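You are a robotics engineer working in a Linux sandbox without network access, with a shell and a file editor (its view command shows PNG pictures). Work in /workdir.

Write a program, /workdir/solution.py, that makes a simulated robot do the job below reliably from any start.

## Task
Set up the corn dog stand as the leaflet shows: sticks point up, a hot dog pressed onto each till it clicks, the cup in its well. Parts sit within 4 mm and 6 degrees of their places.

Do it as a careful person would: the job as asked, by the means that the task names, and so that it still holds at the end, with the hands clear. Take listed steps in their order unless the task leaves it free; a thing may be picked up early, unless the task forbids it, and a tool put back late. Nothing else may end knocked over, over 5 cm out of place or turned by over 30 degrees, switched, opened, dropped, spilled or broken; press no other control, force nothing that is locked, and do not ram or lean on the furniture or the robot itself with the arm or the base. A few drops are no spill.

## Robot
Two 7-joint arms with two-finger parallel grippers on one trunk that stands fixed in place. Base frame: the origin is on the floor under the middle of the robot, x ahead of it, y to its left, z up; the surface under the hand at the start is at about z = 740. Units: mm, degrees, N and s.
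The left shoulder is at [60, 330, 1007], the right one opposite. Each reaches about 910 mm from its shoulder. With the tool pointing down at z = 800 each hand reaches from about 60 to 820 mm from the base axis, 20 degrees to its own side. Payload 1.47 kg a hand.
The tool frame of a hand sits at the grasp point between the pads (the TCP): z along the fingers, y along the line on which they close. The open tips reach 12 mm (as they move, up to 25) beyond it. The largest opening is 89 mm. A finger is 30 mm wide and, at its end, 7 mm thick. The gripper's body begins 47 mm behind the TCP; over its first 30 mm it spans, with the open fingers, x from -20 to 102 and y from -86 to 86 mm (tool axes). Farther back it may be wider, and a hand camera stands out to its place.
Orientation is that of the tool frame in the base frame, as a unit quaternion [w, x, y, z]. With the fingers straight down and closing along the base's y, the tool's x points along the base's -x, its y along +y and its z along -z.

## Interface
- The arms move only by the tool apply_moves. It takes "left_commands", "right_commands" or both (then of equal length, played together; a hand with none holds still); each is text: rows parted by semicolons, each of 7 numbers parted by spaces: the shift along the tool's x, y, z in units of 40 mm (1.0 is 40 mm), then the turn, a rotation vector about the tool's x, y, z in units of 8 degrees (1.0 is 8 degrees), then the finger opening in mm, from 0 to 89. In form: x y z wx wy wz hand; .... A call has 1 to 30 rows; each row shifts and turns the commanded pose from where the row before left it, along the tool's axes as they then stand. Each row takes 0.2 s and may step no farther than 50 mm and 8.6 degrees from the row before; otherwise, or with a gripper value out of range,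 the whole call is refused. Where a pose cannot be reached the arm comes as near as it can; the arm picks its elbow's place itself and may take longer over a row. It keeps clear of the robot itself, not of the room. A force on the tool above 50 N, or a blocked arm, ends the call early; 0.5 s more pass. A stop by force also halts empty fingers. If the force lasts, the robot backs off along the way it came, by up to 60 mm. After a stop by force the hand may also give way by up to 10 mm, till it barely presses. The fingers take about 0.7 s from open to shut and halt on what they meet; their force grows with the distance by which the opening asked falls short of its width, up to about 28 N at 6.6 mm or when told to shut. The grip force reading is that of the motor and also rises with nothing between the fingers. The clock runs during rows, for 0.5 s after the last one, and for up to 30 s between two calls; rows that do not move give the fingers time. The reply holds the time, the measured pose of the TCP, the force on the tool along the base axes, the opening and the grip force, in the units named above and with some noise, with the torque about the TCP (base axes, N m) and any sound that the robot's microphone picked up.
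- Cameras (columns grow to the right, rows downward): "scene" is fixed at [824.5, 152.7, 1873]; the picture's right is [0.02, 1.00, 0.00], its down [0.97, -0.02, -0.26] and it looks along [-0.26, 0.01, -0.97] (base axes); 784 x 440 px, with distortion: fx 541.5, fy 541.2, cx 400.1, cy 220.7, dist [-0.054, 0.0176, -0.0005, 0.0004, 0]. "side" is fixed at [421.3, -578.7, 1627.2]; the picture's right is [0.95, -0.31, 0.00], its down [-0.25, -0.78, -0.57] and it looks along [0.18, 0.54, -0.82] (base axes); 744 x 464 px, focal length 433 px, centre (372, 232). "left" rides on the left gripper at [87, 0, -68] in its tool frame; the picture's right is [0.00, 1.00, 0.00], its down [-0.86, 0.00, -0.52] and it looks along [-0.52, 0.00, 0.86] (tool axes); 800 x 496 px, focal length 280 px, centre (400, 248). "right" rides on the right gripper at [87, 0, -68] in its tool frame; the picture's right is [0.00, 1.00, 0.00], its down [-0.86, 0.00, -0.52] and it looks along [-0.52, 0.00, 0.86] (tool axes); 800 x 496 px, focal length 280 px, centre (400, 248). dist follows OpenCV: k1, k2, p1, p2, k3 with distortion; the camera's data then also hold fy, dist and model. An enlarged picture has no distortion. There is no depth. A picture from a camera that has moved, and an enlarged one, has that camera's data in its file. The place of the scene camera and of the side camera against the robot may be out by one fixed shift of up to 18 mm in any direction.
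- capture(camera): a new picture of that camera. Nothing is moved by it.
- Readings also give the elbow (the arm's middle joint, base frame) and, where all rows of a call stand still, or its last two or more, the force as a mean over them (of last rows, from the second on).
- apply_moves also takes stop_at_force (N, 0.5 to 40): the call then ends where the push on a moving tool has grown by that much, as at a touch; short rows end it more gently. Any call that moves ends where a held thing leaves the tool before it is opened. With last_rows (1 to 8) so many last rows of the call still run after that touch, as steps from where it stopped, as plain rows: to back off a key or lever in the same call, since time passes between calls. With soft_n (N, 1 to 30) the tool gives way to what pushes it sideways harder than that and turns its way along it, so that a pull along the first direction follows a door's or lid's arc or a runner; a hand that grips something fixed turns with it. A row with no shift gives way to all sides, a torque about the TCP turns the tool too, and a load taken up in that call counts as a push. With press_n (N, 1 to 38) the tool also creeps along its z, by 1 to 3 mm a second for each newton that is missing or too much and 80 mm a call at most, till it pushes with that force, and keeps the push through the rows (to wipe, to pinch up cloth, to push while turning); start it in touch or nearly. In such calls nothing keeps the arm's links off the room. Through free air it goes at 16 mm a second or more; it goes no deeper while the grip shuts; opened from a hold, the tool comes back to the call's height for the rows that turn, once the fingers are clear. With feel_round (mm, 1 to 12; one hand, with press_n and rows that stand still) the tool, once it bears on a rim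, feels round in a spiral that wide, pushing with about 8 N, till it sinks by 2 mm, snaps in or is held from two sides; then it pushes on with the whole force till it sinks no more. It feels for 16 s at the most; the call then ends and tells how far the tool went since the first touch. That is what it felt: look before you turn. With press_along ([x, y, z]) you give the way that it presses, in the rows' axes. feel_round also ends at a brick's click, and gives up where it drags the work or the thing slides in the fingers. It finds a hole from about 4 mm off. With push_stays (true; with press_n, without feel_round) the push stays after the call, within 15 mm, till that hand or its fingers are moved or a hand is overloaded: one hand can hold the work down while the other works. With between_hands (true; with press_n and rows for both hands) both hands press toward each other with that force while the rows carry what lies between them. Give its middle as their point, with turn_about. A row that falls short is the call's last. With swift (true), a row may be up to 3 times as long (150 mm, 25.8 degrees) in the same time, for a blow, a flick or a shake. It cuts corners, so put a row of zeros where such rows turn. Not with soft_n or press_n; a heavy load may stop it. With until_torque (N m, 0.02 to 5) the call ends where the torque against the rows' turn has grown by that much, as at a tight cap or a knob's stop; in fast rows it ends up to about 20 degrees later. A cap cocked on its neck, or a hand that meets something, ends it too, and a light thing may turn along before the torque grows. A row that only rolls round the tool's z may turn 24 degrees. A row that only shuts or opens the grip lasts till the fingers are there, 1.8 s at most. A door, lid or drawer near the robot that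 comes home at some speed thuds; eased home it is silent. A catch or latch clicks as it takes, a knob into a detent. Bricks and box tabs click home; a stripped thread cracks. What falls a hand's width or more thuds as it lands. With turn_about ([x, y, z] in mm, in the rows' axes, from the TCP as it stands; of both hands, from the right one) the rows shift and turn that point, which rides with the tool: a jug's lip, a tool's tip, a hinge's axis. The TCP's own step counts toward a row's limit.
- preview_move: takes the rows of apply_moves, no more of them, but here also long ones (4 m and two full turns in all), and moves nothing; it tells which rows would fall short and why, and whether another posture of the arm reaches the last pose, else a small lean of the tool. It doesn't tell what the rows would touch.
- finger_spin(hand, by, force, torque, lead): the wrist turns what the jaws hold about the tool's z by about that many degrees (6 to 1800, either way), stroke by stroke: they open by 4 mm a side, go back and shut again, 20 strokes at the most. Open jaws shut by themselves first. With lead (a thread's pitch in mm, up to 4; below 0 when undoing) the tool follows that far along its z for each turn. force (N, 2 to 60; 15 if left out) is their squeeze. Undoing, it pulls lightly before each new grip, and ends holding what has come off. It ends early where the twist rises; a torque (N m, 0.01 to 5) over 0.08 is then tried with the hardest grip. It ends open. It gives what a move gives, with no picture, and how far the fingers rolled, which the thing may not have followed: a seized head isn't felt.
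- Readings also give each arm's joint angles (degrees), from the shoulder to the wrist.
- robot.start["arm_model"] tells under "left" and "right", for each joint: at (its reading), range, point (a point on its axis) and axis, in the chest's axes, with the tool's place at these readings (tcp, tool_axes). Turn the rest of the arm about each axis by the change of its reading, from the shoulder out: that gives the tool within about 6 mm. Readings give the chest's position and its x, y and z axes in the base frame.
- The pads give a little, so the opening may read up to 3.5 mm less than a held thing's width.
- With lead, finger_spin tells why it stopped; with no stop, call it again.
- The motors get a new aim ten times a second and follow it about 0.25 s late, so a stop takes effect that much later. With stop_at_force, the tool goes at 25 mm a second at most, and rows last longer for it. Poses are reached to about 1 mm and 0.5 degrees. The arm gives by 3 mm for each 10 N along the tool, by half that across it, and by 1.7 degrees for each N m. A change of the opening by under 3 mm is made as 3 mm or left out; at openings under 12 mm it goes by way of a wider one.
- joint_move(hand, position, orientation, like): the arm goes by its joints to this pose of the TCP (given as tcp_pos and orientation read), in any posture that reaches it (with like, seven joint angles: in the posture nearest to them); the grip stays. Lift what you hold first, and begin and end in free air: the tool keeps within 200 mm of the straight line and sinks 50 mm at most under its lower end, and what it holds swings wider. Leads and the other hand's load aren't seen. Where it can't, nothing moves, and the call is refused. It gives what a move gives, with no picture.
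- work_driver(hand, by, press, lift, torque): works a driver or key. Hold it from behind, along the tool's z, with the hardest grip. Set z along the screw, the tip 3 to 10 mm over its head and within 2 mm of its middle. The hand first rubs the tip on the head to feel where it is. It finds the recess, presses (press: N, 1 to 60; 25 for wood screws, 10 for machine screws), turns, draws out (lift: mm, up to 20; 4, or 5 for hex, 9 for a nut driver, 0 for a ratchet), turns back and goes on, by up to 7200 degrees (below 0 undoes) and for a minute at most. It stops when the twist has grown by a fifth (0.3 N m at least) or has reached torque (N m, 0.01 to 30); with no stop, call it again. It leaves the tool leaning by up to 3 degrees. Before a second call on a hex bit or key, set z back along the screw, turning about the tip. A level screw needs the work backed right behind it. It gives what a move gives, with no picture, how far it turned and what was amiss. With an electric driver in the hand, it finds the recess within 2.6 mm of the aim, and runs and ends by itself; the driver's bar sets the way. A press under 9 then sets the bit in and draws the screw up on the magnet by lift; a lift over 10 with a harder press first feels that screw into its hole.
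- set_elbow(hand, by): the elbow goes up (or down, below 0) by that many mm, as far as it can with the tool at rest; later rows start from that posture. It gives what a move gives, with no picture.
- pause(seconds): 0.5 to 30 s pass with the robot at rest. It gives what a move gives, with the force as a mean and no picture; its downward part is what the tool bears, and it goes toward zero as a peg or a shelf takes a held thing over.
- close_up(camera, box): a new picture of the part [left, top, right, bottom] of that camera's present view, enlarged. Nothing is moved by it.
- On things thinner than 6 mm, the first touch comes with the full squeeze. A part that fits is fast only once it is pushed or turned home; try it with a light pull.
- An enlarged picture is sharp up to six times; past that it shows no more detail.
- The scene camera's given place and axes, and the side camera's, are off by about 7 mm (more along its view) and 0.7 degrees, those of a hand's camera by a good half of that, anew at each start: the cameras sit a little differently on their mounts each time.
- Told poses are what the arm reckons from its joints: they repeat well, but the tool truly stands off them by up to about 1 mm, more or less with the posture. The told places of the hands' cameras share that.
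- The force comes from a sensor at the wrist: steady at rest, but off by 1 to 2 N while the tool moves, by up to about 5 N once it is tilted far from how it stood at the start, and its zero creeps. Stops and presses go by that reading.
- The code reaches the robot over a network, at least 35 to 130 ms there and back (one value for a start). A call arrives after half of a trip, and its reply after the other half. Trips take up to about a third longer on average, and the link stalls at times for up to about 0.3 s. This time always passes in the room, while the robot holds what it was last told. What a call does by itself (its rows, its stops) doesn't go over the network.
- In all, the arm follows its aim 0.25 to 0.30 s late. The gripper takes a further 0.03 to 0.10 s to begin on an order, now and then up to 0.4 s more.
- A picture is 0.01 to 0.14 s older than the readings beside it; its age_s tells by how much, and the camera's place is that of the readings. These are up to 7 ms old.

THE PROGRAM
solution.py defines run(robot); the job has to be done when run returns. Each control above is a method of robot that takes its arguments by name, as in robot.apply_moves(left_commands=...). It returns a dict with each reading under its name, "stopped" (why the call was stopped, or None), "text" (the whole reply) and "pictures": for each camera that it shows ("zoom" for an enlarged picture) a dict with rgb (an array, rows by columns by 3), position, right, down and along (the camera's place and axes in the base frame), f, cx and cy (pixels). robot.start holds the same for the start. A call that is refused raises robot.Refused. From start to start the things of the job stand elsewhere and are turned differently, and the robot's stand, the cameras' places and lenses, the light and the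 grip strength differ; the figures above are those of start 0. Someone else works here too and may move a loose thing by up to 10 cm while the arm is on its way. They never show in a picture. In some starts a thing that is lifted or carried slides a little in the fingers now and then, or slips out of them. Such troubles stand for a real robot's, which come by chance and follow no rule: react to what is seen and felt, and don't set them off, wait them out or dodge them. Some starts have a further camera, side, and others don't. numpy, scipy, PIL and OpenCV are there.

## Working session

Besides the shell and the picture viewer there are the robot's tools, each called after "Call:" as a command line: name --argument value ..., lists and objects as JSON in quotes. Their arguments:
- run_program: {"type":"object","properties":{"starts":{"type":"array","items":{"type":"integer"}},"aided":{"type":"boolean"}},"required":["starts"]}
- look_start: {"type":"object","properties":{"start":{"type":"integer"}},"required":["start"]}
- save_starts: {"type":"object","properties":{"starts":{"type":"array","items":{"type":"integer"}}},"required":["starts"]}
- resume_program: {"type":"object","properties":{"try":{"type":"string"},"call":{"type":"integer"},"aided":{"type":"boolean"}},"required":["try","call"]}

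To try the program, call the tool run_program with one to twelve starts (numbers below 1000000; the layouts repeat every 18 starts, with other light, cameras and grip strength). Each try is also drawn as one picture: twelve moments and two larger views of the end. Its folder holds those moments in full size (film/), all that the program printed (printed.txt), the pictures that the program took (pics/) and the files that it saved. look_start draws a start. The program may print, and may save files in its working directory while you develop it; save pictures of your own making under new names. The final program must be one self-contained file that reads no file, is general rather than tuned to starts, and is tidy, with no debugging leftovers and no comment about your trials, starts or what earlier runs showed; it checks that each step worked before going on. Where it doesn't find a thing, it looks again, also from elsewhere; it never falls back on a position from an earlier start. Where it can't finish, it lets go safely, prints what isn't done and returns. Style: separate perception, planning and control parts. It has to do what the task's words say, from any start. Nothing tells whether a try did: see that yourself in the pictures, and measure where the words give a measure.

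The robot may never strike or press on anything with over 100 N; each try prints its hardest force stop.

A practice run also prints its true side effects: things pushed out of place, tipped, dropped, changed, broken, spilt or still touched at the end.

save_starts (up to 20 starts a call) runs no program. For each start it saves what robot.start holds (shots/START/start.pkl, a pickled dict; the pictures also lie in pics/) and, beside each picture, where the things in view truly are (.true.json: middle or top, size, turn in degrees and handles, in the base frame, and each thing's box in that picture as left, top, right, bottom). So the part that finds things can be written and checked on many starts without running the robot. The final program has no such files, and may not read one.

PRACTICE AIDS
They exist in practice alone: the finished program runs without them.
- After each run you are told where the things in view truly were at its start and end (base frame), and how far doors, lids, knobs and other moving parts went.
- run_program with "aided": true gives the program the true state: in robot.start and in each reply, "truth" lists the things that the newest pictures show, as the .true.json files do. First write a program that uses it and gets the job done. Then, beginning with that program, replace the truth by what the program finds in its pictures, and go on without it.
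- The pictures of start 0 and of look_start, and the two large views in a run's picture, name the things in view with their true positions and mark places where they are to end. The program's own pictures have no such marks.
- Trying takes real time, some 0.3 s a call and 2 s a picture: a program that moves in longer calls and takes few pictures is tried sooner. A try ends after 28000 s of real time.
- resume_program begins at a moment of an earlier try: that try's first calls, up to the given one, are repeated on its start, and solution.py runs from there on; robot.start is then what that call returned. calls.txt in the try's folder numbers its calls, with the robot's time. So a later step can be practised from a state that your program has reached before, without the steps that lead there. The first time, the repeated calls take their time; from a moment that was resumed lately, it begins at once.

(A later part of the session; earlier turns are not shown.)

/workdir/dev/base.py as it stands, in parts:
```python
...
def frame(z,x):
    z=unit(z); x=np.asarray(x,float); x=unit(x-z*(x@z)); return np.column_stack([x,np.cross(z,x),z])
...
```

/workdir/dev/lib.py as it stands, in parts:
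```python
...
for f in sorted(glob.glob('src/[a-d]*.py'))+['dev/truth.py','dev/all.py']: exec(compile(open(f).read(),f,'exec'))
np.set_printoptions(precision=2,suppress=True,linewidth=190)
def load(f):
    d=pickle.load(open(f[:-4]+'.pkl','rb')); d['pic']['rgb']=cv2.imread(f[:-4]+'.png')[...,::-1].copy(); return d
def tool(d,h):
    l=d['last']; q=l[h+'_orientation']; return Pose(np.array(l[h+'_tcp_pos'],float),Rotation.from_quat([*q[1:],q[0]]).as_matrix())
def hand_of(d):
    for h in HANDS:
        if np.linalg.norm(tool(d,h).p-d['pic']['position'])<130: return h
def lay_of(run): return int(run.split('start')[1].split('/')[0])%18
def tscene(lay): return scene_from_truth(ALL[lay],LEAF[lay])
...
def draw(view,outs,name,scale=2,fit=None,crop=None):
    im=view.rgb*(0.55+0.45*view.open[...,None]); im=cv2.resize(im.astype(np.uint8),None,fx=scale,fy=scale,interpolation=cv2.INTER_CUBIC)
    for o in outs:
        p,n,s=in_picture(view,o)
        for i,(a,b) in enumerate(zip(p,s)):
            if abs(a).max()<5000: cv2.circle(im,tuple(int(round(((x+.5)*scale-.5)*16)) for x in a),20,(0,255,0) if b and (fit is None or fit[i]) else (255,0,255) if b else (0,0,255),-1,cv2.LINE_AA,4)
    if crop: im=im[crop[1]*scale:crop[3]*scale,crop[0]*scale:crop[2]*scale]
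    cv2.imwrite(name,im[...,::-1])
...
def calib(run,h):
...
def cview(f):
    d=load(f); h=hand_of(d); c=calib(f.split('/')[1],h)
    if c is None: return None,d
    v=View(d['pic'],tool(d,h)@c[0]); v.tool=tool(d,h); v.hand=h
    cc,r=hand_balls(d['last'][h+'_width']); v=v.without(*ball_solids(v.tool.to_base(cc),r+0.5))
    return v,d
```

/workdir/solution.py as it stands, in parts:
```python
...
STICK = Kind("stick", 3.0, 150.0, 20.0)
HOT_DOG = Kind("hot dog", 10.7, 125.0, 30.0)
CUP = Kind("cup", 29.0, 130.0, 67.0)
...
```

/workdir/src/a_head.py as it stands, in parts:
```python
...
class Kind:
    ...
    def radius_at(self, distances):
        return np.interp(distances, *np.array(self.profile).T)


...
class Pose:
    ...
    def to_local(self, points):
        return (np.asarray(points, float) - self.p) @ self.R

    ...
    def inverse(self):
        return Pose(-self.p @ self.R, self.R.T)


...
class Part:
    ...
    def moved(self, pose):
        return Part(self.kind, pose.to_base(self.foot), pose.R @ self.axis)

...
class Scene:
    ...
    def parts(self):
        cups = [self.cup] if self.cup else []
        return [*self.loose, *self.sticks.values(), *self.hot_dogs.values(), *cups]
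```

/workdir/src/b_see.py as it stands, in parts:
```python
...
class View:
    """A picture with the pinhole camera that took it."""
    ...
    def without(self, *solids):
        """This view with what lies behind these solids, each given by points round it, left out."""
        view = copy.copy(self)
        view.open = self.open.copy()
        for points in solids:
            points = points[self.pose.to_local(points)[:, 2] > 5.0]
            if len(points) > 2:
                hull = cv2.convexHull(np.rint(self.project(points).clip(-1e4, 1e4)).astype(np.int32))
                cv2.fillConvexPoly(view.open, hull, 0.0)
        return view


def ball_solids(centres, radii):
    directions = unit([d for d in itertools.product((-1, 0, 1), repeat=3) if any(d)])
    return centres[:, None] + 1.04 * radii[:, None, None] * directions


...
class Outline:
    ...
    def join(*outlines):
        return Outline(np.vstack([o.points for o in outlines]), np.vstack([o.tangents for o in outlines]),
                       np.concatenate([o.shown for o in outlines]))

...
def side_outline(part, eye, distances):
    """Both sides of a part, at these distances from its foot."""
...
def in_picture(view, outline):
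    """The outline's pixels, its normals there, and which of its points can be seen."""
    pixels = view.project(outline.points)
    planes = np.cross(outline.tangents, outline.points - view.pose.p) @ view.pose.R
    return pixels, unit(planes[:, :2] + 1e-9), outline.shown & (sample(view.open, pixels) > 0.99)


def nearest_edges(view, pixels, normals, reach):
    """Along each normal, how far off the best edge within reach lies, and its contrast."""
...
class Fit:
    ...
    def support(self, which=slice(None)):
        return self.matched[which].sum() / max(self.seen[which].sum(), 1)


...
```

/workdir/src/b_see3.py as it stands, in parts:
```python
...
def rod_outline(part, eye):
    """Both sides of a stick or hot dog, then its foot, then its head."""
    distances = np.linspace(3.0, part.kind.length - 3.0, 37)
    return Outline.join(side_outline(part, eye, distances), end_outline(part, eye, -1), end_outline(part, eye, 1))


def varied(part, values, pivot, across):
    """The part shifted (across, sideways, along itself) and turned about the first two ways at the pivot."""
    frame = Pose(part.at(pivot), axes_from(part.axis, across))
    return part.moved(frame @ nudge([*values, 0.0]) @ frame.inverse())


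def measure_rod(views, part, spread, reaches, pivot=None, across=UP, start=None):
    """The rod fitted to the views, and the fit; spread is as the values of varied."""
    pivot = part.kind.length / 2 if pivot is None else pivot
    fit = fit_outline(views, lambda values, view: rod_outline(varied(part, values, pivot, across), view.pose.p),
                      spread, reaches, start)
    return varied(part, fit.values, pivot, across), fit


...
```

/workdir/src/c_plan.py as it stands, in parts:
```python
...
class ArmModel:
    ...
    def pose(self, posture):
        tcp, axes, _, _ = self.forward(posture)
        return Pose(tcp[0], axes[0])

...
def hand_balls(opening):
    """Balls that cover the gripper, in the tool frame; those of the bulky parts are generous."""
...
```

```bash
cd /workdir && cat >> src/b_see3.py <<'E'


def edge_evidence(view, outline, reach):
    """How many more of the outline's visible points have an edge within reach than have none."""
    pixels, normals, seen = in_picture(view, outline)
    contrast = nearest_edges(view, pixels, normals, reach)[1]
    return float((np.clip(contrast / EDGE_CONTRAST - 1.0, -1.0, 1.0) * seen).sum())


def fit_merit(fit):
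    return 2 * fit.matched.sum() - fit.seen.sum()


def measure_held(views, load, spread, start=None):
    """The rod in the fingers, from views in the tool frame. It can only slide and turn between the pads."""
    pivot = float(-load.foot @ load.axis)
    shift, slide, angle = spread
    return measure_rod(views, load, [shift, 0.6, slide, 0.005, angle], (4, 3, 2, 2), pivot,
                       np.cross([0, 1, 0], load.axis), start)


def search_held(view, load):
    """The rod in the fingers after it has slid or turned a good way."""
    pivot, across = float(-load.foot @ load.axis), np.cross([0, 1, 0], load.axis)
    sideways = measure_held([view], load, (4.0, 12.0, 0.3))[1].values * [0, 1, 0, 1, 0]
    guesses = [sideways + [shift, 0, slide, 0, angle] for shift in (-5.0, 0.0, 5.0)
               for slide in np.arange(-24.0, 25.0, 3.0) for angle in np.radians(np.arange(-36, 37, 4))]
    guesses.sort(key=lambda values: -edge_evidence(
        view, rod_outline(varied(load, values, pivot, across), view.pose.p), 3.0))
    return max((measure_held([view], load, (4.0, 12.0, 0.3), guess) for guess in guesses[:8]),
               key=lambda found: fit_merit(found[1]))
E
cat >> dev/lib.py <<'E'
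def carries(run):
    fs=sorted(glob.glob(f'runs/{run}/[0-9]*.png'))
    for i,f in enumerate(fs):
        if f.endswith('gripped.png') and fs[i+1].endswith('above.png'):
            yield fs[i-1],f,fs[i+1],[g for g in fs[i+2:i+4] if g.endswith('z.png')]
def toolview(f,mount=None,width=None):
    d=load(f); h=hand_of(d); v=View(d['pic'],calib(f.split('/')[1],h)[0])
    c,r=hand_balls(d['last'][h+'_width']); return v.without(*ball_solids(c,r+0.5))
E
cat > /tmp/a.py <<'E'
exec(open('/workdir/dev/lib.py').read())
for run in ['008_start2','008_start3','008_start6']:
    T=tscene(lay_of(run))
    for hov,gr,ab,zs in carries(run):
        v,d=cview(hov); vg,dg=cview(gr)
        p=min(T.parts(),key=lambda p:np.linalg.norm(p.middle-vg.tool.p))
        if p.kind is CUP: continue
        p,f=measure_rod([v],p,[1,3,3,.03,.01],(6,3,2,2)); L=p.moved(vg.tool.inverse()); o=[]
        for g in (gr,ab):
            t0=time.time(); tv=toolview(g); L2,f2=measure_held([tv],L,(4,12,.3)); 
            o.append('%s s%.2f n%d foot %s'%(f2.values*[1,1,1,57.3,57.3],f2.support(),f2.seen[-11:].sum(),(L2.foot-L.foot)))
        if f2.support()<0.8:
            L2,f2=search_held(tv,L); o.append('\n         SEARCH %s s%.2f n%d foot %s %.1fs'%(f2.values*[1,1,1,57.3,57.3],f2.support(),f2.seen[-11:].sum(),(L2.foot-L.foot),time.time()-t0))
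        print(hov[9:19],p.kind.name[0],'%.2f'%f.support(),' | '.join(o))
E
sed -i 's/precision=2/precision=1/' dev/lib.py; OMP_NUM_THREADS=1 python /tmp/a.py 2>&1 | grep -v Warn
```

```text
start2/006 s 0.00 [0. 0. 0. 0. 0.] s0.00 n0 foot [0. 0. 0.] | [0. 0. 0. 0. 0.] s0.00 n0 foot [0. 0. 0.] | 
         SEARCH [0. 0. 0. 0. 0.] s0.00 n0 foot [0. 0. 0.] 0.8s
start2/011 s 0.00 [0. 0. 0. 0. 0.] s0.00 n0 foot [ 0. -0. -0.] | [0. 0. 0. 0. 0.] s0.00 n0 foot [ 0. -0. -0.] | 
         SEARCH [0. 0. 0. 0. 0.] s0.00 n0 foot [ 0. -0. -0.] 0.8s
start2/016 s 0.00 [0. 0. 0. 0. 0.] s0.00 n0 foot [-0.  0. -0.] | [0. 0. 0. 0. 0.] s0.00 n0 foot [-0.  0. -0.] | 
         SEARCH [0. 0. 0. 0. 0.] s0.00 n0 foot [-0.  0. -0.] 0.8s
start2/020 s 0.00 [0. 0. 0. 0. 0.] s0.00 n0 foot [-0.  0. -0.] | [0. 0. 0. 0. 0.] s0.00 n0 foot [-0.  0. -0.] | 
         SEARCH [0. 0. 0. 0. 0.] s0.00 n0 foot [-0.  0. -0.] 0.8s
start2/024 s 0.00 [0. 0. 0. 0. 0.] s0.00 n0 foot [ 0. -0.  0.] | [0. 0. 0. 0. 0.] s0.00 n0 foot [ 0. -0.  0.] | 
         SEARCH [0. 0. 0. 0. 0.] s0.00 n0 foot [ 0. -0.  0.] 0.8s
start2/029 s 0.00 [0. 0. 0. 0. 0.] s0.00 n0 foot [0. 0. 0.] | [0. 0. 0. 0. 0.] s0.00 n0 foot [0. 0. 0.] | 
         SEARCH [0. 0. 0. 0. 0.] s0.00 n0 foot [0. 0. 0.] 0.8s
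start2/038 h 0.00 [0. 0. 0. 0. 0.] s0.00 n0 foot [ 0. -0.  0.] | [0. 0. 0. 0. 0.] s0.00 n0 foot [ 0. -0.  0.] | 
         SEARCH [0. 0. 0. 0. 0.] s0.00 n0 foot [ 0. -0.  0.] 0.8s
start2/043 h 0.00 [0. 0. 0. 0. 0.] s0.00 n0 foot [0. 0. 0.] | [0. 0. 0. 0. 0.] s0.00 n0 foot [0. 0. 0.] | 
         SEARCH [0. 0. 0. 0. 0.] s0.00 n0 foot [0. 0. 0.] 0.8s
start2/048 h 0.00 [0. 0. 0. 0. 0.] s0.00 n0 foot [-0.  0.  0.] | [0. 0. 0. 0. 0.] s0.00 n0 foot [-0.  0.  0.] | 
         SEARCH [0. 0. 0. 0. 0.] s0.00 n0 foot [-0.  0.  0.] 0.8s
start2/052 h 0.00 [0. 0. 0. 0. 0.] s0.00 n0 foot [0. 0. 0.] | [0. 0. 0. 0. 0.] s0.00 n0 foot [0. 0. 0.] | 
         SEARCH [0. 0. 0. 0. 0.] s0.00 n0 foot [0. 0. 0.] 0.8s
start2/056 h 0.00 [0. 0. 0. 0. 0.] s0.00 n0 foot [-0.  0. -0.] | [0. 0. 0. 0. 0.] s0.00 n0 foot [-0.  0. -0.] | 
         SEARCH [0. 0. 0. 0. 0.] s0.00 n0 foot [-0.  0. -0.] 0.8s
start2/061 h 0.00 [0. 0. 0. 0. 0.] s0.00 n0 foot [ 0. -0.  0.] | [0. 0. 0. 0. 0.] s0.00 n0 foot [ 0. -0.  0.] | 
         SEARCH [0. 0. 0. 0. 0.] s0.00 n0 foot [ 0. -0.  0.] 0.8s
start3/007 s 0.00 [0. 0. 0. 0. 0.] s0.00 n0 foot [0. 0. 0.] | [0. 0. 0. 0. 0.] s0.00 n0 foot [0. 0. 0.] | 
         SEARCH [0. 0. 0. 0. 0.] s0.00 n0 foot [0. 0. 0.] 0.8s
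start3/012 s 0.00 [0. 0. 0. 0. 0.] s0.00 n0 foot [ 0. -0.  0.] | [0. 0. 0. 0. 0.] s0.00 n0 foot [ 0. -0.  0.] | 
         SEARCH [0. 0. 0. 0. 0.] s0.00 n0 foot [ 0. -0.  0.] 0.8s
start3/018 s 0.00 [0. 0. 0. 0. 0.] s0.00 n0 foot [-0.  0.  0.] | [0. 0. 0. 0. 0.] s0.00 n0 foot [-0.  0.  0.] | 
         SEARCH [0. 0. 0. 0. 0.] s0.00 n0 foot [-0.  0.  0.] 0.8s
start3/022 s 0.00 [0. 0. 0. 0. 0.] s0.00 n0 foot [ 0. -0.  0.] | [0. 0. 0. 0. 0.] s0.00 n0 foot [ 0. -0.  0.] | 
         SEARCH [0. 0. 0. 0. 0.] s0.00 n0 foot [ 0. -0.  0.] 0.8s
start3/026 s 0.00 [0. 0. 0. 0. 0.] s0.00 n0 foot [0. 0. 0.] | [0. 0. 0. 0. 0.] s0.00 n0 foot [0. 0. 0.] | 
         SEARCH [0. 0. 0. 0. 0.] s0.00 n0 foot [0. 0. 0.] 0.8s
start3/030 s 0.00 [0. 0. 0. 0. 0.] s0.00 n0 foot [-0.  0. -0.] | [0. 0. 0. 0. 0.] s0.00 n0 foot [-0.  0. -0.] | 
         SEARCH [0. 0. 0. 0. 0.] s0.00 n0 foot [-0.  0. -0.] 0.8s
start3/039 h 0.00 [0. 0. 0. 0. 0.] s0.00 n0 foot [0. 0. 0.] | [0. 0. 0. 0. 0.] s0.00 n0 foot [0. 0. 0.] | 
         SEARCH [0. 0. 0. 0. 0.] s0.00 n0 foot [0. 0. 0.] 0.8s
start3/044 h 0.00 [0. 0. 0. 0. 0.] s0.00 n0 foot [-0.  0. -0.] | [0. 0. 0. 0. 0.] s0.00 n0 foot [-0.  0. -0.] | 
         SEARCH [0. 0. 0. 0. 0.] s0.00 n0 foot [-0.  0. -0.] 0.8s
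start3/049 h 0.00 [0. 0. 0. 0. 0.] s0.00 n0 foot [0. 0. 0.] | [0. 0. 0. 0. 0.] s0.00 n0 foot [0. 0. 0.] | 
         SEARCH [0. 0. 0. 0. 0.] s0.00 n0 foot [0. 0. 0.] 0.8s
start3/053 h 0.00 [0. 0. 0. 0. 0.] s0.00 n0 foot [0. 0. 0.] | [0. 0. 0. 0. 0.] s0.00 n0 foot [0. 0. 0.] | 
         SEARCH [0. 0. 0. 0. 0.] s0.00 n0 foot [0. 0. 0.] 0.8s
start3/058 h 0.00 [0. 0. 0. 0. 0.] s0.00 n0 foot [-0.  0.  0.] | [0. 0. 0. 0. 0.] s0.00 n0 foot [-0.  0.  0.] | 
         SEARCH [0. 0. 0. 0. 0.] s0.00 n0 foot [-0.  0.  0.] 0.8s
start3/062 h 0.00 [0. 0. 0. 0. 0.] s0.00 n0 foot [0. 0. 0.] | [0. 0. 0. 0. 0.] s0.00 n0 foot [0. 0. 0.] | 
         SEARCH [0. 0. 0. 0. 0.] s0.00 n0 foot [0. 0. 0.] 0.8s
start6/007 s 0.00 [ 0.  0. -0. -0.  0.] s0.00 n0 foot [ 0.  0. -0.] | [ 0.  -0.  -0.   0.   0.3] s0.25 n0 foot [ 0.3 -0.  -0.3] | 
         SEARCH [ 0.5  0.2 -4.  -0.  10.4] s1.00 n11 foot [ 13.    0.1 -11.8] 0.8s
start6/012 s 0.00 [ 0.3  0.2 -3.9 -0.   5.8] s0.69 n11 foot [ 8.7  0.1 -5.1] | [ 0.3  0.1 -4.5 -0.   4.7] s0.69 n11 foot [ 8.2  0.1 -3.3] | 
         SEARCH [ 0.2  0.  -4.5 -0.   4.8] s0.77 n11 foot [ 8.3  0.  -3.4] 0.8s
start6/017 s 0.00 [ 0.2 -0.2 -7.5  0.   3.3] s0.54 n11 foot [ 9.1 -0.2  0.5] | [-0.  -0.  -0.   0.  -0.5] s0.00 n0 foot [-0.6 -0.   0.7] | 
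         SEARCH [ 0.5  0.4 -2.3 -0.1  8.7] s1.00 n11 foot [ 10.1   0.2 -10.1] 0.8s
start6/021 s 1.00 [-0.2 -0.1 -0.1  0.  -3.1] s1.00 n0 foot [-3.3 -0.1  3.9] | [ 0.1  0.1 -0.1 -0.   1.1] s0.50 n0 foot [ 1.2  0.1 -1.4] | 
         SEARCH [ 0.3  0.  -6.2 -0.   6. ] s1.00 n11 foot [10.9  0.  -4.1] 0.8s
start6/025 s 0.00 [ 0.2  0.1 -0.  -0.   2.8] s0.00 n0 foot [ 2.9  0.1 -3.6] | [ 0.1 -0.  -0.   0.   1.4] s0.50 n0 foot [ 1.5 -0.  -1.8] | 
         SEARCH [ 0.6  0.6 -1.5 -0.1 10.4] s1.00 n11 foot [ 11.    0.4 -13.2] 0.8s
start6/029 s 0.00 [-0.  -0.  -0.   0.  -0.3] s0.00 n0 foot [-0.3 -0.   0.5] | [ 0.1  0.2 -0.1 -0.   2.2] s0.25 n0 foot [ 1.8  0.1 -3. ] | 
         SEARCH [ 0.5  1.   3.4 -0.2  7.3] s0.85 n11 foot [  2.6   0.7 -12.1] 0.8s
start6/038 h 0.00 [0. 0. 0. 0. 0.] s0.00 n0 foot [ 0. -0.  0.] | [0. 0. 0. 0. 0.] s0.00 n0 foot [ 0. -0.  0.] | 
         SEARCH [0. 0. 0. 0. 0.] s0.00 n0 foot [ 0. -0.  0.] 0.8s
start6/044 h 0.00 [0. 0. 0. 0. 0.] s0.00 n0 foot [0. 0. 0.] | [0. 0. 0. 0. 0.] s0.00 n0 foot [0. 0. 0.] | 
         SEARCH [0. 0. 0. 0. 0.] s0.00 n0 foot [0. 0. 0.] 0.8s
start6/049 h 0.00 [0. 0. 0. 0. 0.] s0.00 n0 foot [-0.  0.  0.] | [0. 0. 0. 0. 0.] s0.00 n0 foot [-0.  0.  0.] | 
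         SEARCH [0. 0. 0. 0. 0.] s0.00 n0 foot [-0.  0.  0.] 0.8s
start6/053 h 0.00 [0. 0. 0. 0. 0.] s0.00 n0 foot [ 0. -0.  0.] | [0. 0. 0. 0. 0.] s0.00 n0 foot [ 0. -0.  0.] | 
         SEARCH [0. 0. 0. 0. 0.] s0.00 n0 foot [ 0. -0.  0.] 0.8s
start6/058 h 0.00 [0. 0. 0. 0. 0.] s0.00 n0 foot [ 0. -0.  0.] | [0. 0. 0. 0. 0.] s0.00 n0 foot [ 0. -0.  0.] | 
         SEARCH [0. 0. 0. 0. 0.] s0.00 n0 foot [ 0. -0.  0.] 0.8s
start6/062 h 0.00 [0. 0. 0. 0. 0.] s0.00 n0 foot [0. 0. 0.] | [0. 0. 0. 0. 0.] s0.00 n0 foot [0. 0. 0.] | 
         SEARCH [ -3.6  -0.3 -23.5  -0.1  38.5] s0.50 n0 foot [ 40.6  -0.4 -40.5] 0.8s
```

```bash
cd /workdir && python - <<'E'
b=open('src/b_see.py').read()
b=b.replace('''            points = points[self.pose.to_local(points)[:, 2] > 5.0]
            if len(points) > 2:
''','''            if self.pose.to_local(points)[:, 2].min() > 2.0:
''')
open('src/b_see.py','w').write(b)
E
sed -i 's/for run in .*/for run in sys.argv[1:]:/' /tmp/a.py; OMP_NUM_THREADS=1 python /tmp/a.py 008_start3 008_start6 2>&1 | grep -v Warn | cut -c1-170
```

```text
start3/007 s 1.00 [-2.  -0.7 -0.2 -0.2 -1.3] s0.95 n0 foot [ 0.1 -1.   0.3] | [-2.5 -0.6 -1.1 -0.  -2.6] s0.83 n0 foot [-0.5 -0.7  2.1]
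start3/012 s 0.97 [-1.6 -0.6 -1.1 -0.1 -1.8] s0.98 n0 foot [-0.2 -0.8  1.8] | [-0.3 -0.2 -5.7  0.1 -6.5] s0.67 n0 foot [-3.1 -0.  11.5] | 
         SEARCH [ 0.3 -0.3 10.7  0.1 -8.1] s0.89 n0 foot [-18.   -0.2   3.2] 0.8s
start3/018 s 1.00 [ 0.3  0.5 -0.5  0.  -0.5] s0.88 n0 foot [-0.3  0.5  1.1] | [ 1.1  0.3 -4.7  0.1 -4.3] s0.86 n0 foot [-2.   0.5  9.3]
start3/022 s 1.00 [-0.2  0.6 -1.1  0.  -1.4] s0.90 n0 foot [-0.7  0.6  2.4] | [-0.3  0.4 -1.9  0.1 -2.5] s0.95 n0 foot [-1.2  0.6  4.2]
start3/026 s 1.00 [ 0.2 -0.   1.1 -0.2  1.4] s0.90 n0 foot [ 0.6 -0.3 -2.4] | [ 1.6  0.  -0.1 -0.3  0.8] s0.89 n0 foot [-0.1 -0.6  0.3]
start3/030 s 1.00 [-0.2  0.5 -1.6  0.1 -2.3] s0.96 n11 foot [-0.7  0.7  3.9] | [ 0.1  0.6 -1.8  0.1 -2.7] s0.86 n11 foot [-1.1  0.8  4.8]
start3/039 h 0.91 [-1.3 -0.3 -1.9  0.1 -4.1] s0.59 n11 foot [-1.9 -0.2  4.8] | [-1.3  0.1 -2.7 -0.  -5.1] s0.62 n11 foot [-2.3  0.1  6.4] | 
         SEARCH [-0.7  0.1 -5.8 -0.1 -7.2] s0.84 n11 foot [-2.7 -0.1 11.1] 0.8s
start3/044 h 0.89 [-0.2  0.6  1.1  0.2  2.5] s0.71 n11 foot [ 1.   0.8 -3.9] | [0.7 0.1 0.2 0.1 0.7] s0.63 n11 foot [-0.1  0.2 -0.4] | 
         SEARCH [  0.6   0.7  -7.8   0.1 -12.4] s0.71 n11 foot [-4.6  0.9 18.5] 0.8s
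start3/049 h 0.89 [-0.1 -0.7  0.7 -0.   2.2] s0.70 n10 foot [ 1.5 -0.7 -3. ] | [ 0.5 -0.9 -0.4 -0.   0.8] s0.62 n11 foot [ 0.7 -1.  -0.2] | 
         SEARCH [ 1.2 -1.4 -6.6 -0.4 -6.7] s0.85 n11 foot [-2.6 -1.9 12.3] 0.8s
start3/053 h 0.89 [ 6.3 -0.8 -6.4 -0.2 -6.8] s0.70 n8 foot [-5.2 -1.  15.4] | [ 4.6  0.1 -1.5 -0.2  2.1] s0.70 n6 foot [-0.1 -0.1  2.4] | 
         SEARCH [ 5.9 -0.6 -8.6 -0.5 -8.7] s0.80 n11 foot [-5.2 -1.3 18.3] 0.8s
start3/058 h 0.91 [-1.1  0.5 -0.6  0.  -1.3] s0.56 n11 foot [-0.1  0.5  1. ] | [ 0.8 -0.4 -0.4  0.1 -1. ] s0.57 n11 foot [-1.2 -0.3  2. ] | 
         SEARCH [  4.   -0.7 -20.3  -0.  -18.1] s0.73 n10 foot [-7.6 -0.5 34.1] 0.8s
start3/062 h 0.89 [-2.2 -0.5 -3.8 -0.3 -8. ] s0.76 n11 foot [-2.3 -1.   9.4] | [ -1.2  -0.6  -5.6  -0.2 -10.1] s0.75 n11 foot [-3.5 -0.8 13.5] | 
         SEARCH [ 1.1 -0.8 -2.  -0.5 -3. ] s0.82 n11 foot [-1.3 -1.4  5.6] 0.8s
start6/007 s 1.00 [-0.8 -0.1  0.2 -0.1 -0.6] s0.94 n0 foot [-0.3 -0.3 -0. ] | [ 0.1 -0.2 -0.8 -0.2 -1.8] s0.79 n0 foot [-1.5 -0.5  2.9] | 
         SEARCH [  1.   -0.5 -23.5  -0.1 -18.4] s0.80 n11 foot [-6.3 -0.6 36.4] 0.8s
start6/012 s 1.00 [-1.5 -0.4  0.2 -0.3 -0.6] s0.97 n0 foot [ 0.1 -0.9 -0.4] | [-0.7 -0.5  0.4 -0.3 -0.2] s0.84 n0 foot [-0.1 -1.  -0.6]
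start6/017 s 1.00 [-2.6 -0.5 -0.4 -0.1 -2.3] s0.98 n0 foot [-0.7 -0.6  1.2] | [ 0.6 -0.4 -1.4 -0.  -1.5] s0.94 n0 foot [-1.  -0.4  3.3]
start6/021 s 1.00 [ 1.   0.9  1.1 -0.3  1.4] s0.92 n0 foot [ 0.1  0.4 -1.9] | [ 1.2  0.7  0.4 -0.3  0.7] s0.86 n0 foot [-0.3  0.1 -0.2]
start6/025 s 1.00 [-1.7 -0.6  0.7 -0.1 -0.8] s0.98 n0 foot [-0.2 -0.8 -0.8] | [-0.6 -0.7  3.8 -0.1  2.8] s0.89 n0 foot [ 0.5 -0.8 -6.7]
start6/029 s 1.00 [-1.9  0.2  0.1  0.1 -1.1] s1.00 n0 foot [-0.1  0.4 -0.2] | [-1.2  0.2  0.3  0.  -0.7] s0.86 n0 foot [-0.3  0.2 -0.1]
start6/038 h 0.90 [-0.7 -0.4 -1.6 -0.1 -4.2] s0.63 n11 foot [-2.6 -0.5  5.2] | [ 0.4 -0.4 -1.  -0.1 -5.1] s0.67 n11 foot [-4.7 -0.5  6.6] | 
         SEARCH [-0.5 -0.3 -5.7  0.  -7.9] s0.80 n11 foot [-3.6 -0.3 11.9] 0.8s
start6/044 h 0.86 [ 0.2 -0.  -1.   0.1 -2.9] s0.58 n11 foot [-2.2  0.1  4. ] | [-1.3  0.1 -4.1  0.1 -7. ] s0.66 n11 foot [-3.2  0.2  9.2] | 
         SEARCH [-0.9  0.2 -4.   0.  -6.7] s0.74 n11 foot [-3.2  0.2  9.2] 0.8s
start6/049 h 0.93 [-1.5  0.5 -3.2  0.1 -8. ] s0.74 n11 foot [-3.3  0.7  9.9] | [ 0.   0.3 -4.1  0.1 -8.5] s0.86 n11 foot [-3.8  0.5 12.1]
start6/053 h 0.95 [ -2.7   0.3  -6.4  -0.4 -12.8] s0.70 n11 foot [-5.  -0.3 15.9] | [  0.3  -0.3  -7.4   0.2 -12.9] s0.77 n11 foot [-5.7  0.  19. ] | 
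         SEARCH [ -3.9   0.3  -7.8  -0.1 -15.2] s0.76 n11 foot [-5.6  0.1 18.1] 0.8s
start6/058 h 0.90 [-2.   0.  -0.2  0.1 -1.7] s0.71 n11 foot [-0.3  0.2  0.5] | [-1.9 -0.8 -2.3 -0.  -6. ] s0.65 n11 foot [-3.2 -0.8  6.7] | 
         SEARCH [ 1.9 -0.9 -5.2 -0.  -5.8] s0.87 n11 foot [-3.2 -0.9 11.3] 0.8s
start6/062 h 0.98 [-0.1  0.1 -0.7  0.1 -3. ] s0.46 n11 foot [-2.4  0.3  3.7] | [-2.4 -0.5 -2.9 -0.1 -5.4] s0.78 n11 foot [-1.7 -0.6  5.9] | 
         SEARCH [ 0.7 -0.7 -3.   0.1 -3.2] s0.84 n11 foot [-1.3 -0.5  5.9] 0.8s
```

```bash
cd /workdir && cat > /tmp/b.py <<'E'
exec(open('/workdir/dev/lib.py').read())
ims=[]
for run,idx in (('008_start6',(1,8,9)),('008_start3',(1,6))):
    T=tscene(lay_of(run))
    for i,(hov,gr,ab,zs) in enumerate(carries(run)):
        if i not in idx: continue
        v,d=cview(hov); vg,dg=cview(gr)
        p=min(T.parts(),key=lambda p:np.linalg.norm(p.middle-vg.tool.p))
        p,f=measure_rod([v],p,[1,3,3,.03,.01],(6,3,2,2)); L=p.moved(vg.tool.inverse())
        for g in (gr,ab):
            tv=toolview(g); L2,f2=measure_held([tv],L,(.5,.5,.005)); draw(tv,[rod_outline(L2,tv.pose.p)],'/tmp/x.png',3,f2.matched,(370,90,430,496)); ims.append(cv2.imread('/tmp/x.png'))
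cv2.imwrite('/tmp/m.png',np.hstack(ims))
E
OMP_NUM_THREADS=1 python /tmp/b.py
```

```text
(no output)
```

View /tmp/m.png

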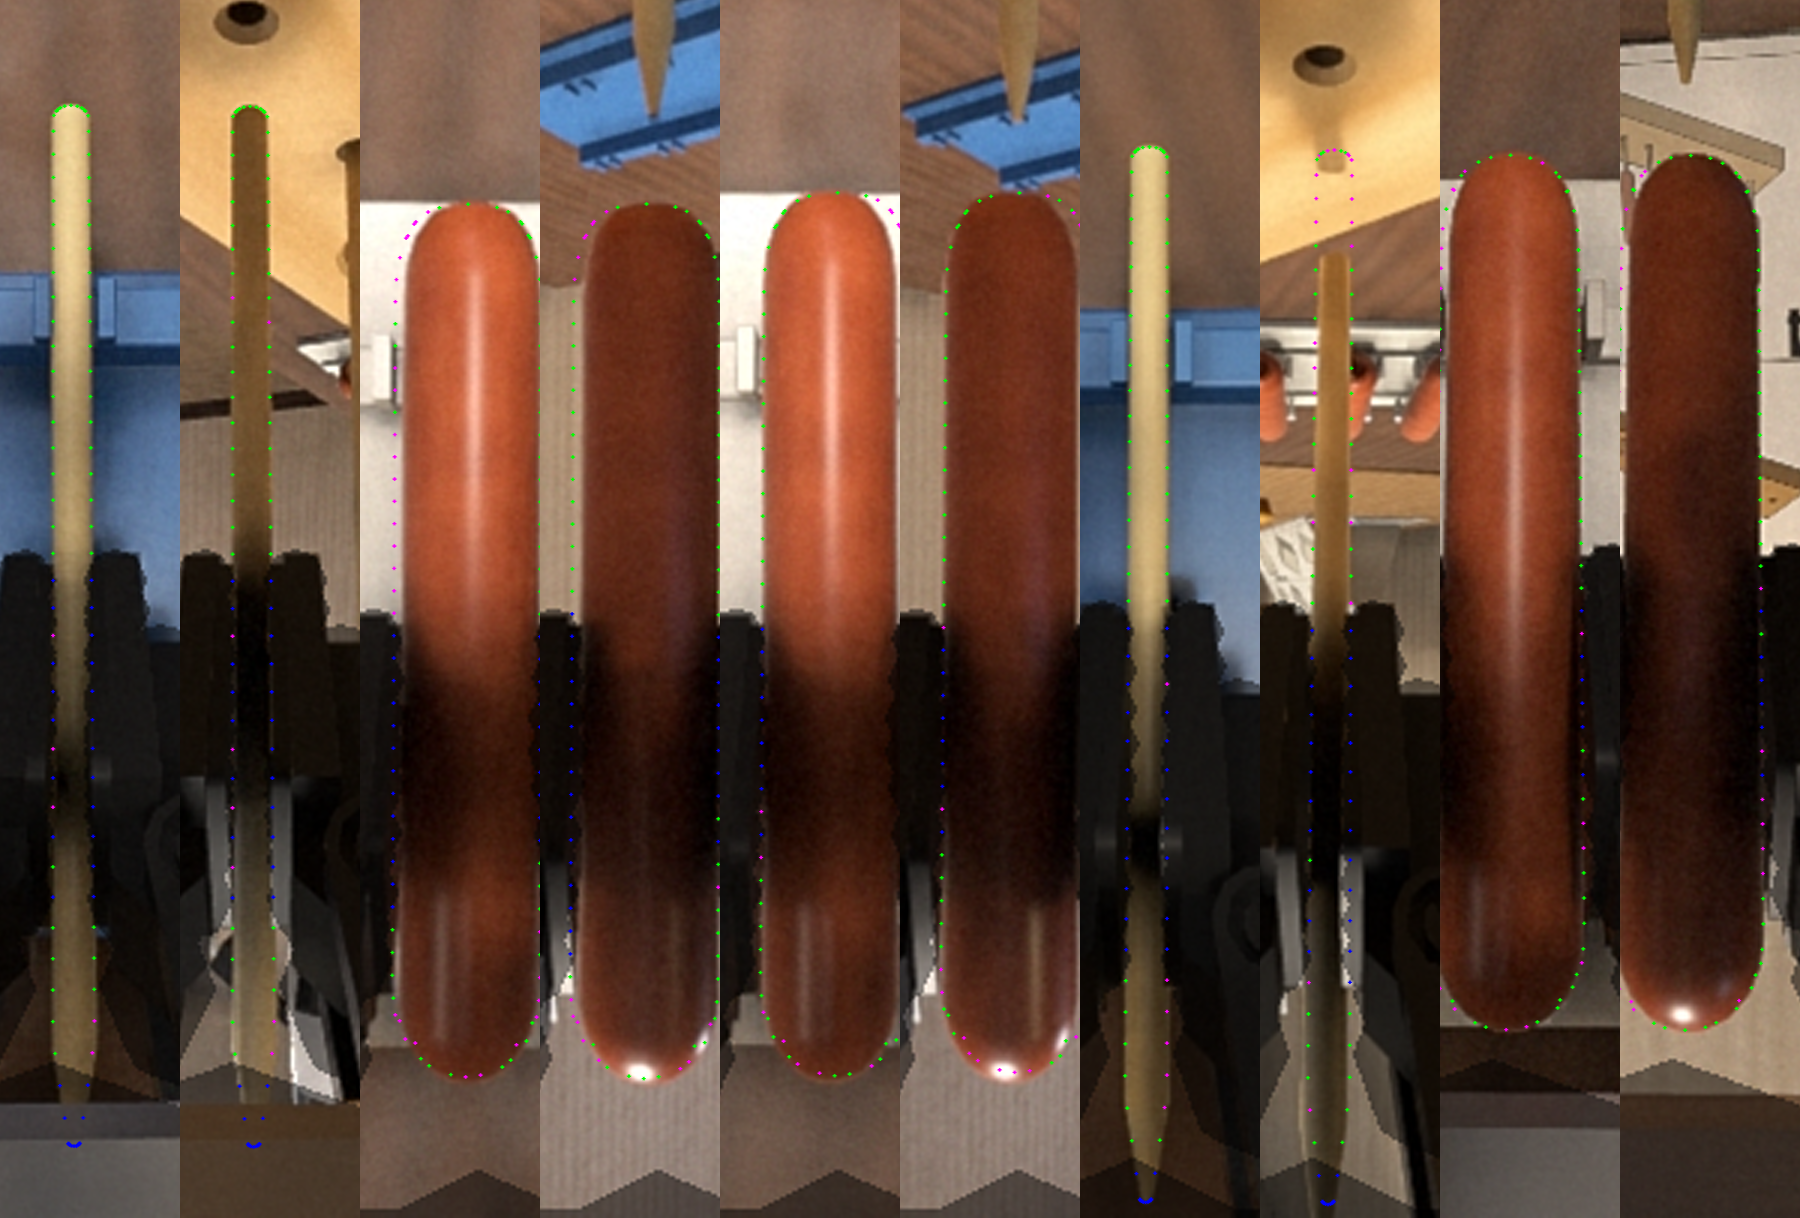

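```bash
cd /workdir && grep -h -A12 '"hot dog"' shots/0/pics/*scene*.true.json | tr -d ' \n' | cut -c1-400; echo; cat > /tmp/b.py <<'E'
exec(open('/workdir/dev/lib.py').read())
np.set_printoptions(precision=2)
for kind in (HOT_DOG,STICK):
  ds=np.array([2,4,6,9,12,16,20,30,40,50,60,80,100,105,110,114,118,121.]) if kind is HOT_DOG else np.array([2,5,10,20,30,40,60,120,130,136,140,144.])
  acc={'hover':[],'gripped':[],'above':[],'zoom':[]}
  for run in ['008_start2','008_start3','008_start5','008_start6']:
    T=tscene(lay_of(run))
    for i,(hov,gr,ab,zs) in enumerate(carries(run)):
        v,d=cview(hov); vg,dg=cview(gr)
        p=min(T.parts(),key=lambda p:np.linalg.norm(p.middle-vg.tool.p))
        if p.kind is not kind: continue
        p,f=measure_rod([v],p,[.1,3,3,.03,.001],(6,3,2,2)); L=p.moved(vg.tool.inverse())
        for tag,tv,q in [('hover',v,p),('gripped',toolview(gr),L),('above',toolview(ab),L)]+[('zoom',toolview(z),L) for z in zs]:
            if tag!='hover': q,_=measure_held([toolview(ab if tag=='zoom' else gr if tag=='gripped' else ab)],q,(.05,.5,.0005))
            o=side_outline(q,tv.pose.p,ds); px,n,seen=in_picture(tv,o); off,c=nearest_edges(tv,px,n,4*tv.focal[0]/280)
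            e=px+off[:,None]*n; k=len(ds); w=np.linalg.norm(e[:k]-e[k:],axis=1)/np.linalg.norm(px[:k]-px[k:],axis=1)*kind.radius_at(ds)
            w[~(seen[:k]&seen[k:]&(c[:k]>2)&(c[k:]>2))]=np.nan; acc[tag].append(w)
  print(ds)
  for t,a in acc.items(): print(t,np.nanmedian(a,0)); print('   sd',np.nanpercentile(a,80,0)-np.nanpercentile(a,20,0))
E
OMP_NUM_THREADS=1 python /tmp/b.py 2>&1 | grep -v -i -e warn -e return -e _nanq
```

```text
{"time_s":0.0,"things":[{"name":"skewerblock","centre":[615.0,90.0,758.0],"size":[360.0,100.0,36.0],"yaw":-15.0,"tilt":0,"foot_top_z":[740.0,776.0],"box":[322,173,411,350]},{"name":"pointedstick","centre":[577.0,349.0,761.0],"size":[6.0,6.0,150.0],"yaw":170.0,"tilt":90,"foot_top_z":[758.0,764.0],"box":[456,232,526,245]},{"name":"pointedstick","centre":[619.0,342.0,761.0],"size":[6.0,6.0,150.0],"ya

  for t,a in acc.items(): print(t,np.nanmedian(a,0)); print('   sd',np.nanpercentile(a,80,0)-np.nanpercentile(a,20,0))
[  2.   4.   6.   9.  12.  16.  20.  30.  40.  50.  60.  80. 100. 105. 110. 114. 118. 121.]
hover [ 8.18  9.37 10.   10.52 10.78 10.82 11.65 10.8  10.78 10.78 10.79 10.77 11.66 11.51 10.68 10.78 10.06  8.61]
   sd [0.31 0.22 0.25 0.16 0.1  0.11 0.21 0.17 0.09 0.12 0.12 0.15 0.63 0.72 0.4  0.24 0.13 0.2 ]
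gripped [ 7.84  8.8   9.39  9.92 10.15 10.16 11.05 10.66 10.14 10.14 10.45   nan 10.57 10.65 10.94 10.32  9.49  8.32]
   sd [0.28 0.22 0.2  0.16 0.19 0.55 0.91 0.37 0.14 0.17 0.8   nan 0.05 0.56 0.85 1.25 0.3  0.51]
above [ 8.3   8.97  9.59 10.2  10.39 10.28 10.6  10.44 10.31 10.16 10.15   nan 11.2  11.09 10.69 10.18  9.53  8.31]
   sd [0.92 0.38 1.01 0.92 0.83 0.72 0.78 0.68 0.47 0.44 0.53  nan 0.17 0.52 0.71 0.48 0.33 0.53]
zoom [ 8.26  9.11  9.68 10.23 10.34 10.38 10.68 10.36   nan   nan   nan   nan   nan   nan   nan   nan   nan   nan]
   sd [0.53 0.72 0.56 0.56 0.39 0.56 0.91 0.11  nan  nan  nan  nan  nan  nan  nan  nan  nan  nan]
[  2.   5.  10.  20.  30.  40.  60. 120. 130. 136. 140. 144.]
hover [2.72 2.74 2.75 2.81 2.63 2.95 2.69 2.84 3.06 3.06 2.71 1.95]
   sd [0.09 0.1  0.11 0.15 0.17 0.17 0.12 0.21 0.16 0.14 0.13 0.13]
gripped [2.81 2.82 2.83 2.85 2.75 2.99 2.84  nan 3.1  3.11 2.74 1.96]
   sd [0.07 0.07 0.06 0.06 0.08 0.09 0.16  nan 0.07 0.1  0.1  0.08]
above [2.82 2.82 2.83 2.8  2.84 2.78 2.86  nan 2.8  2.88 2.61 1.93]
   sd [0.11 0.13 0.14 0.48 0.58 0.52 0.14  nan 0.34 0.45 0.38 0.27]
zoom [2.94 2.95 2.96 3.02 3.    nan  nan  nan  nan  nan  nan  nan]
   sd [0.25 0.04 0.06 0.2  0.07  nan  nan  nan  nan  nan  nan  nan]
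```

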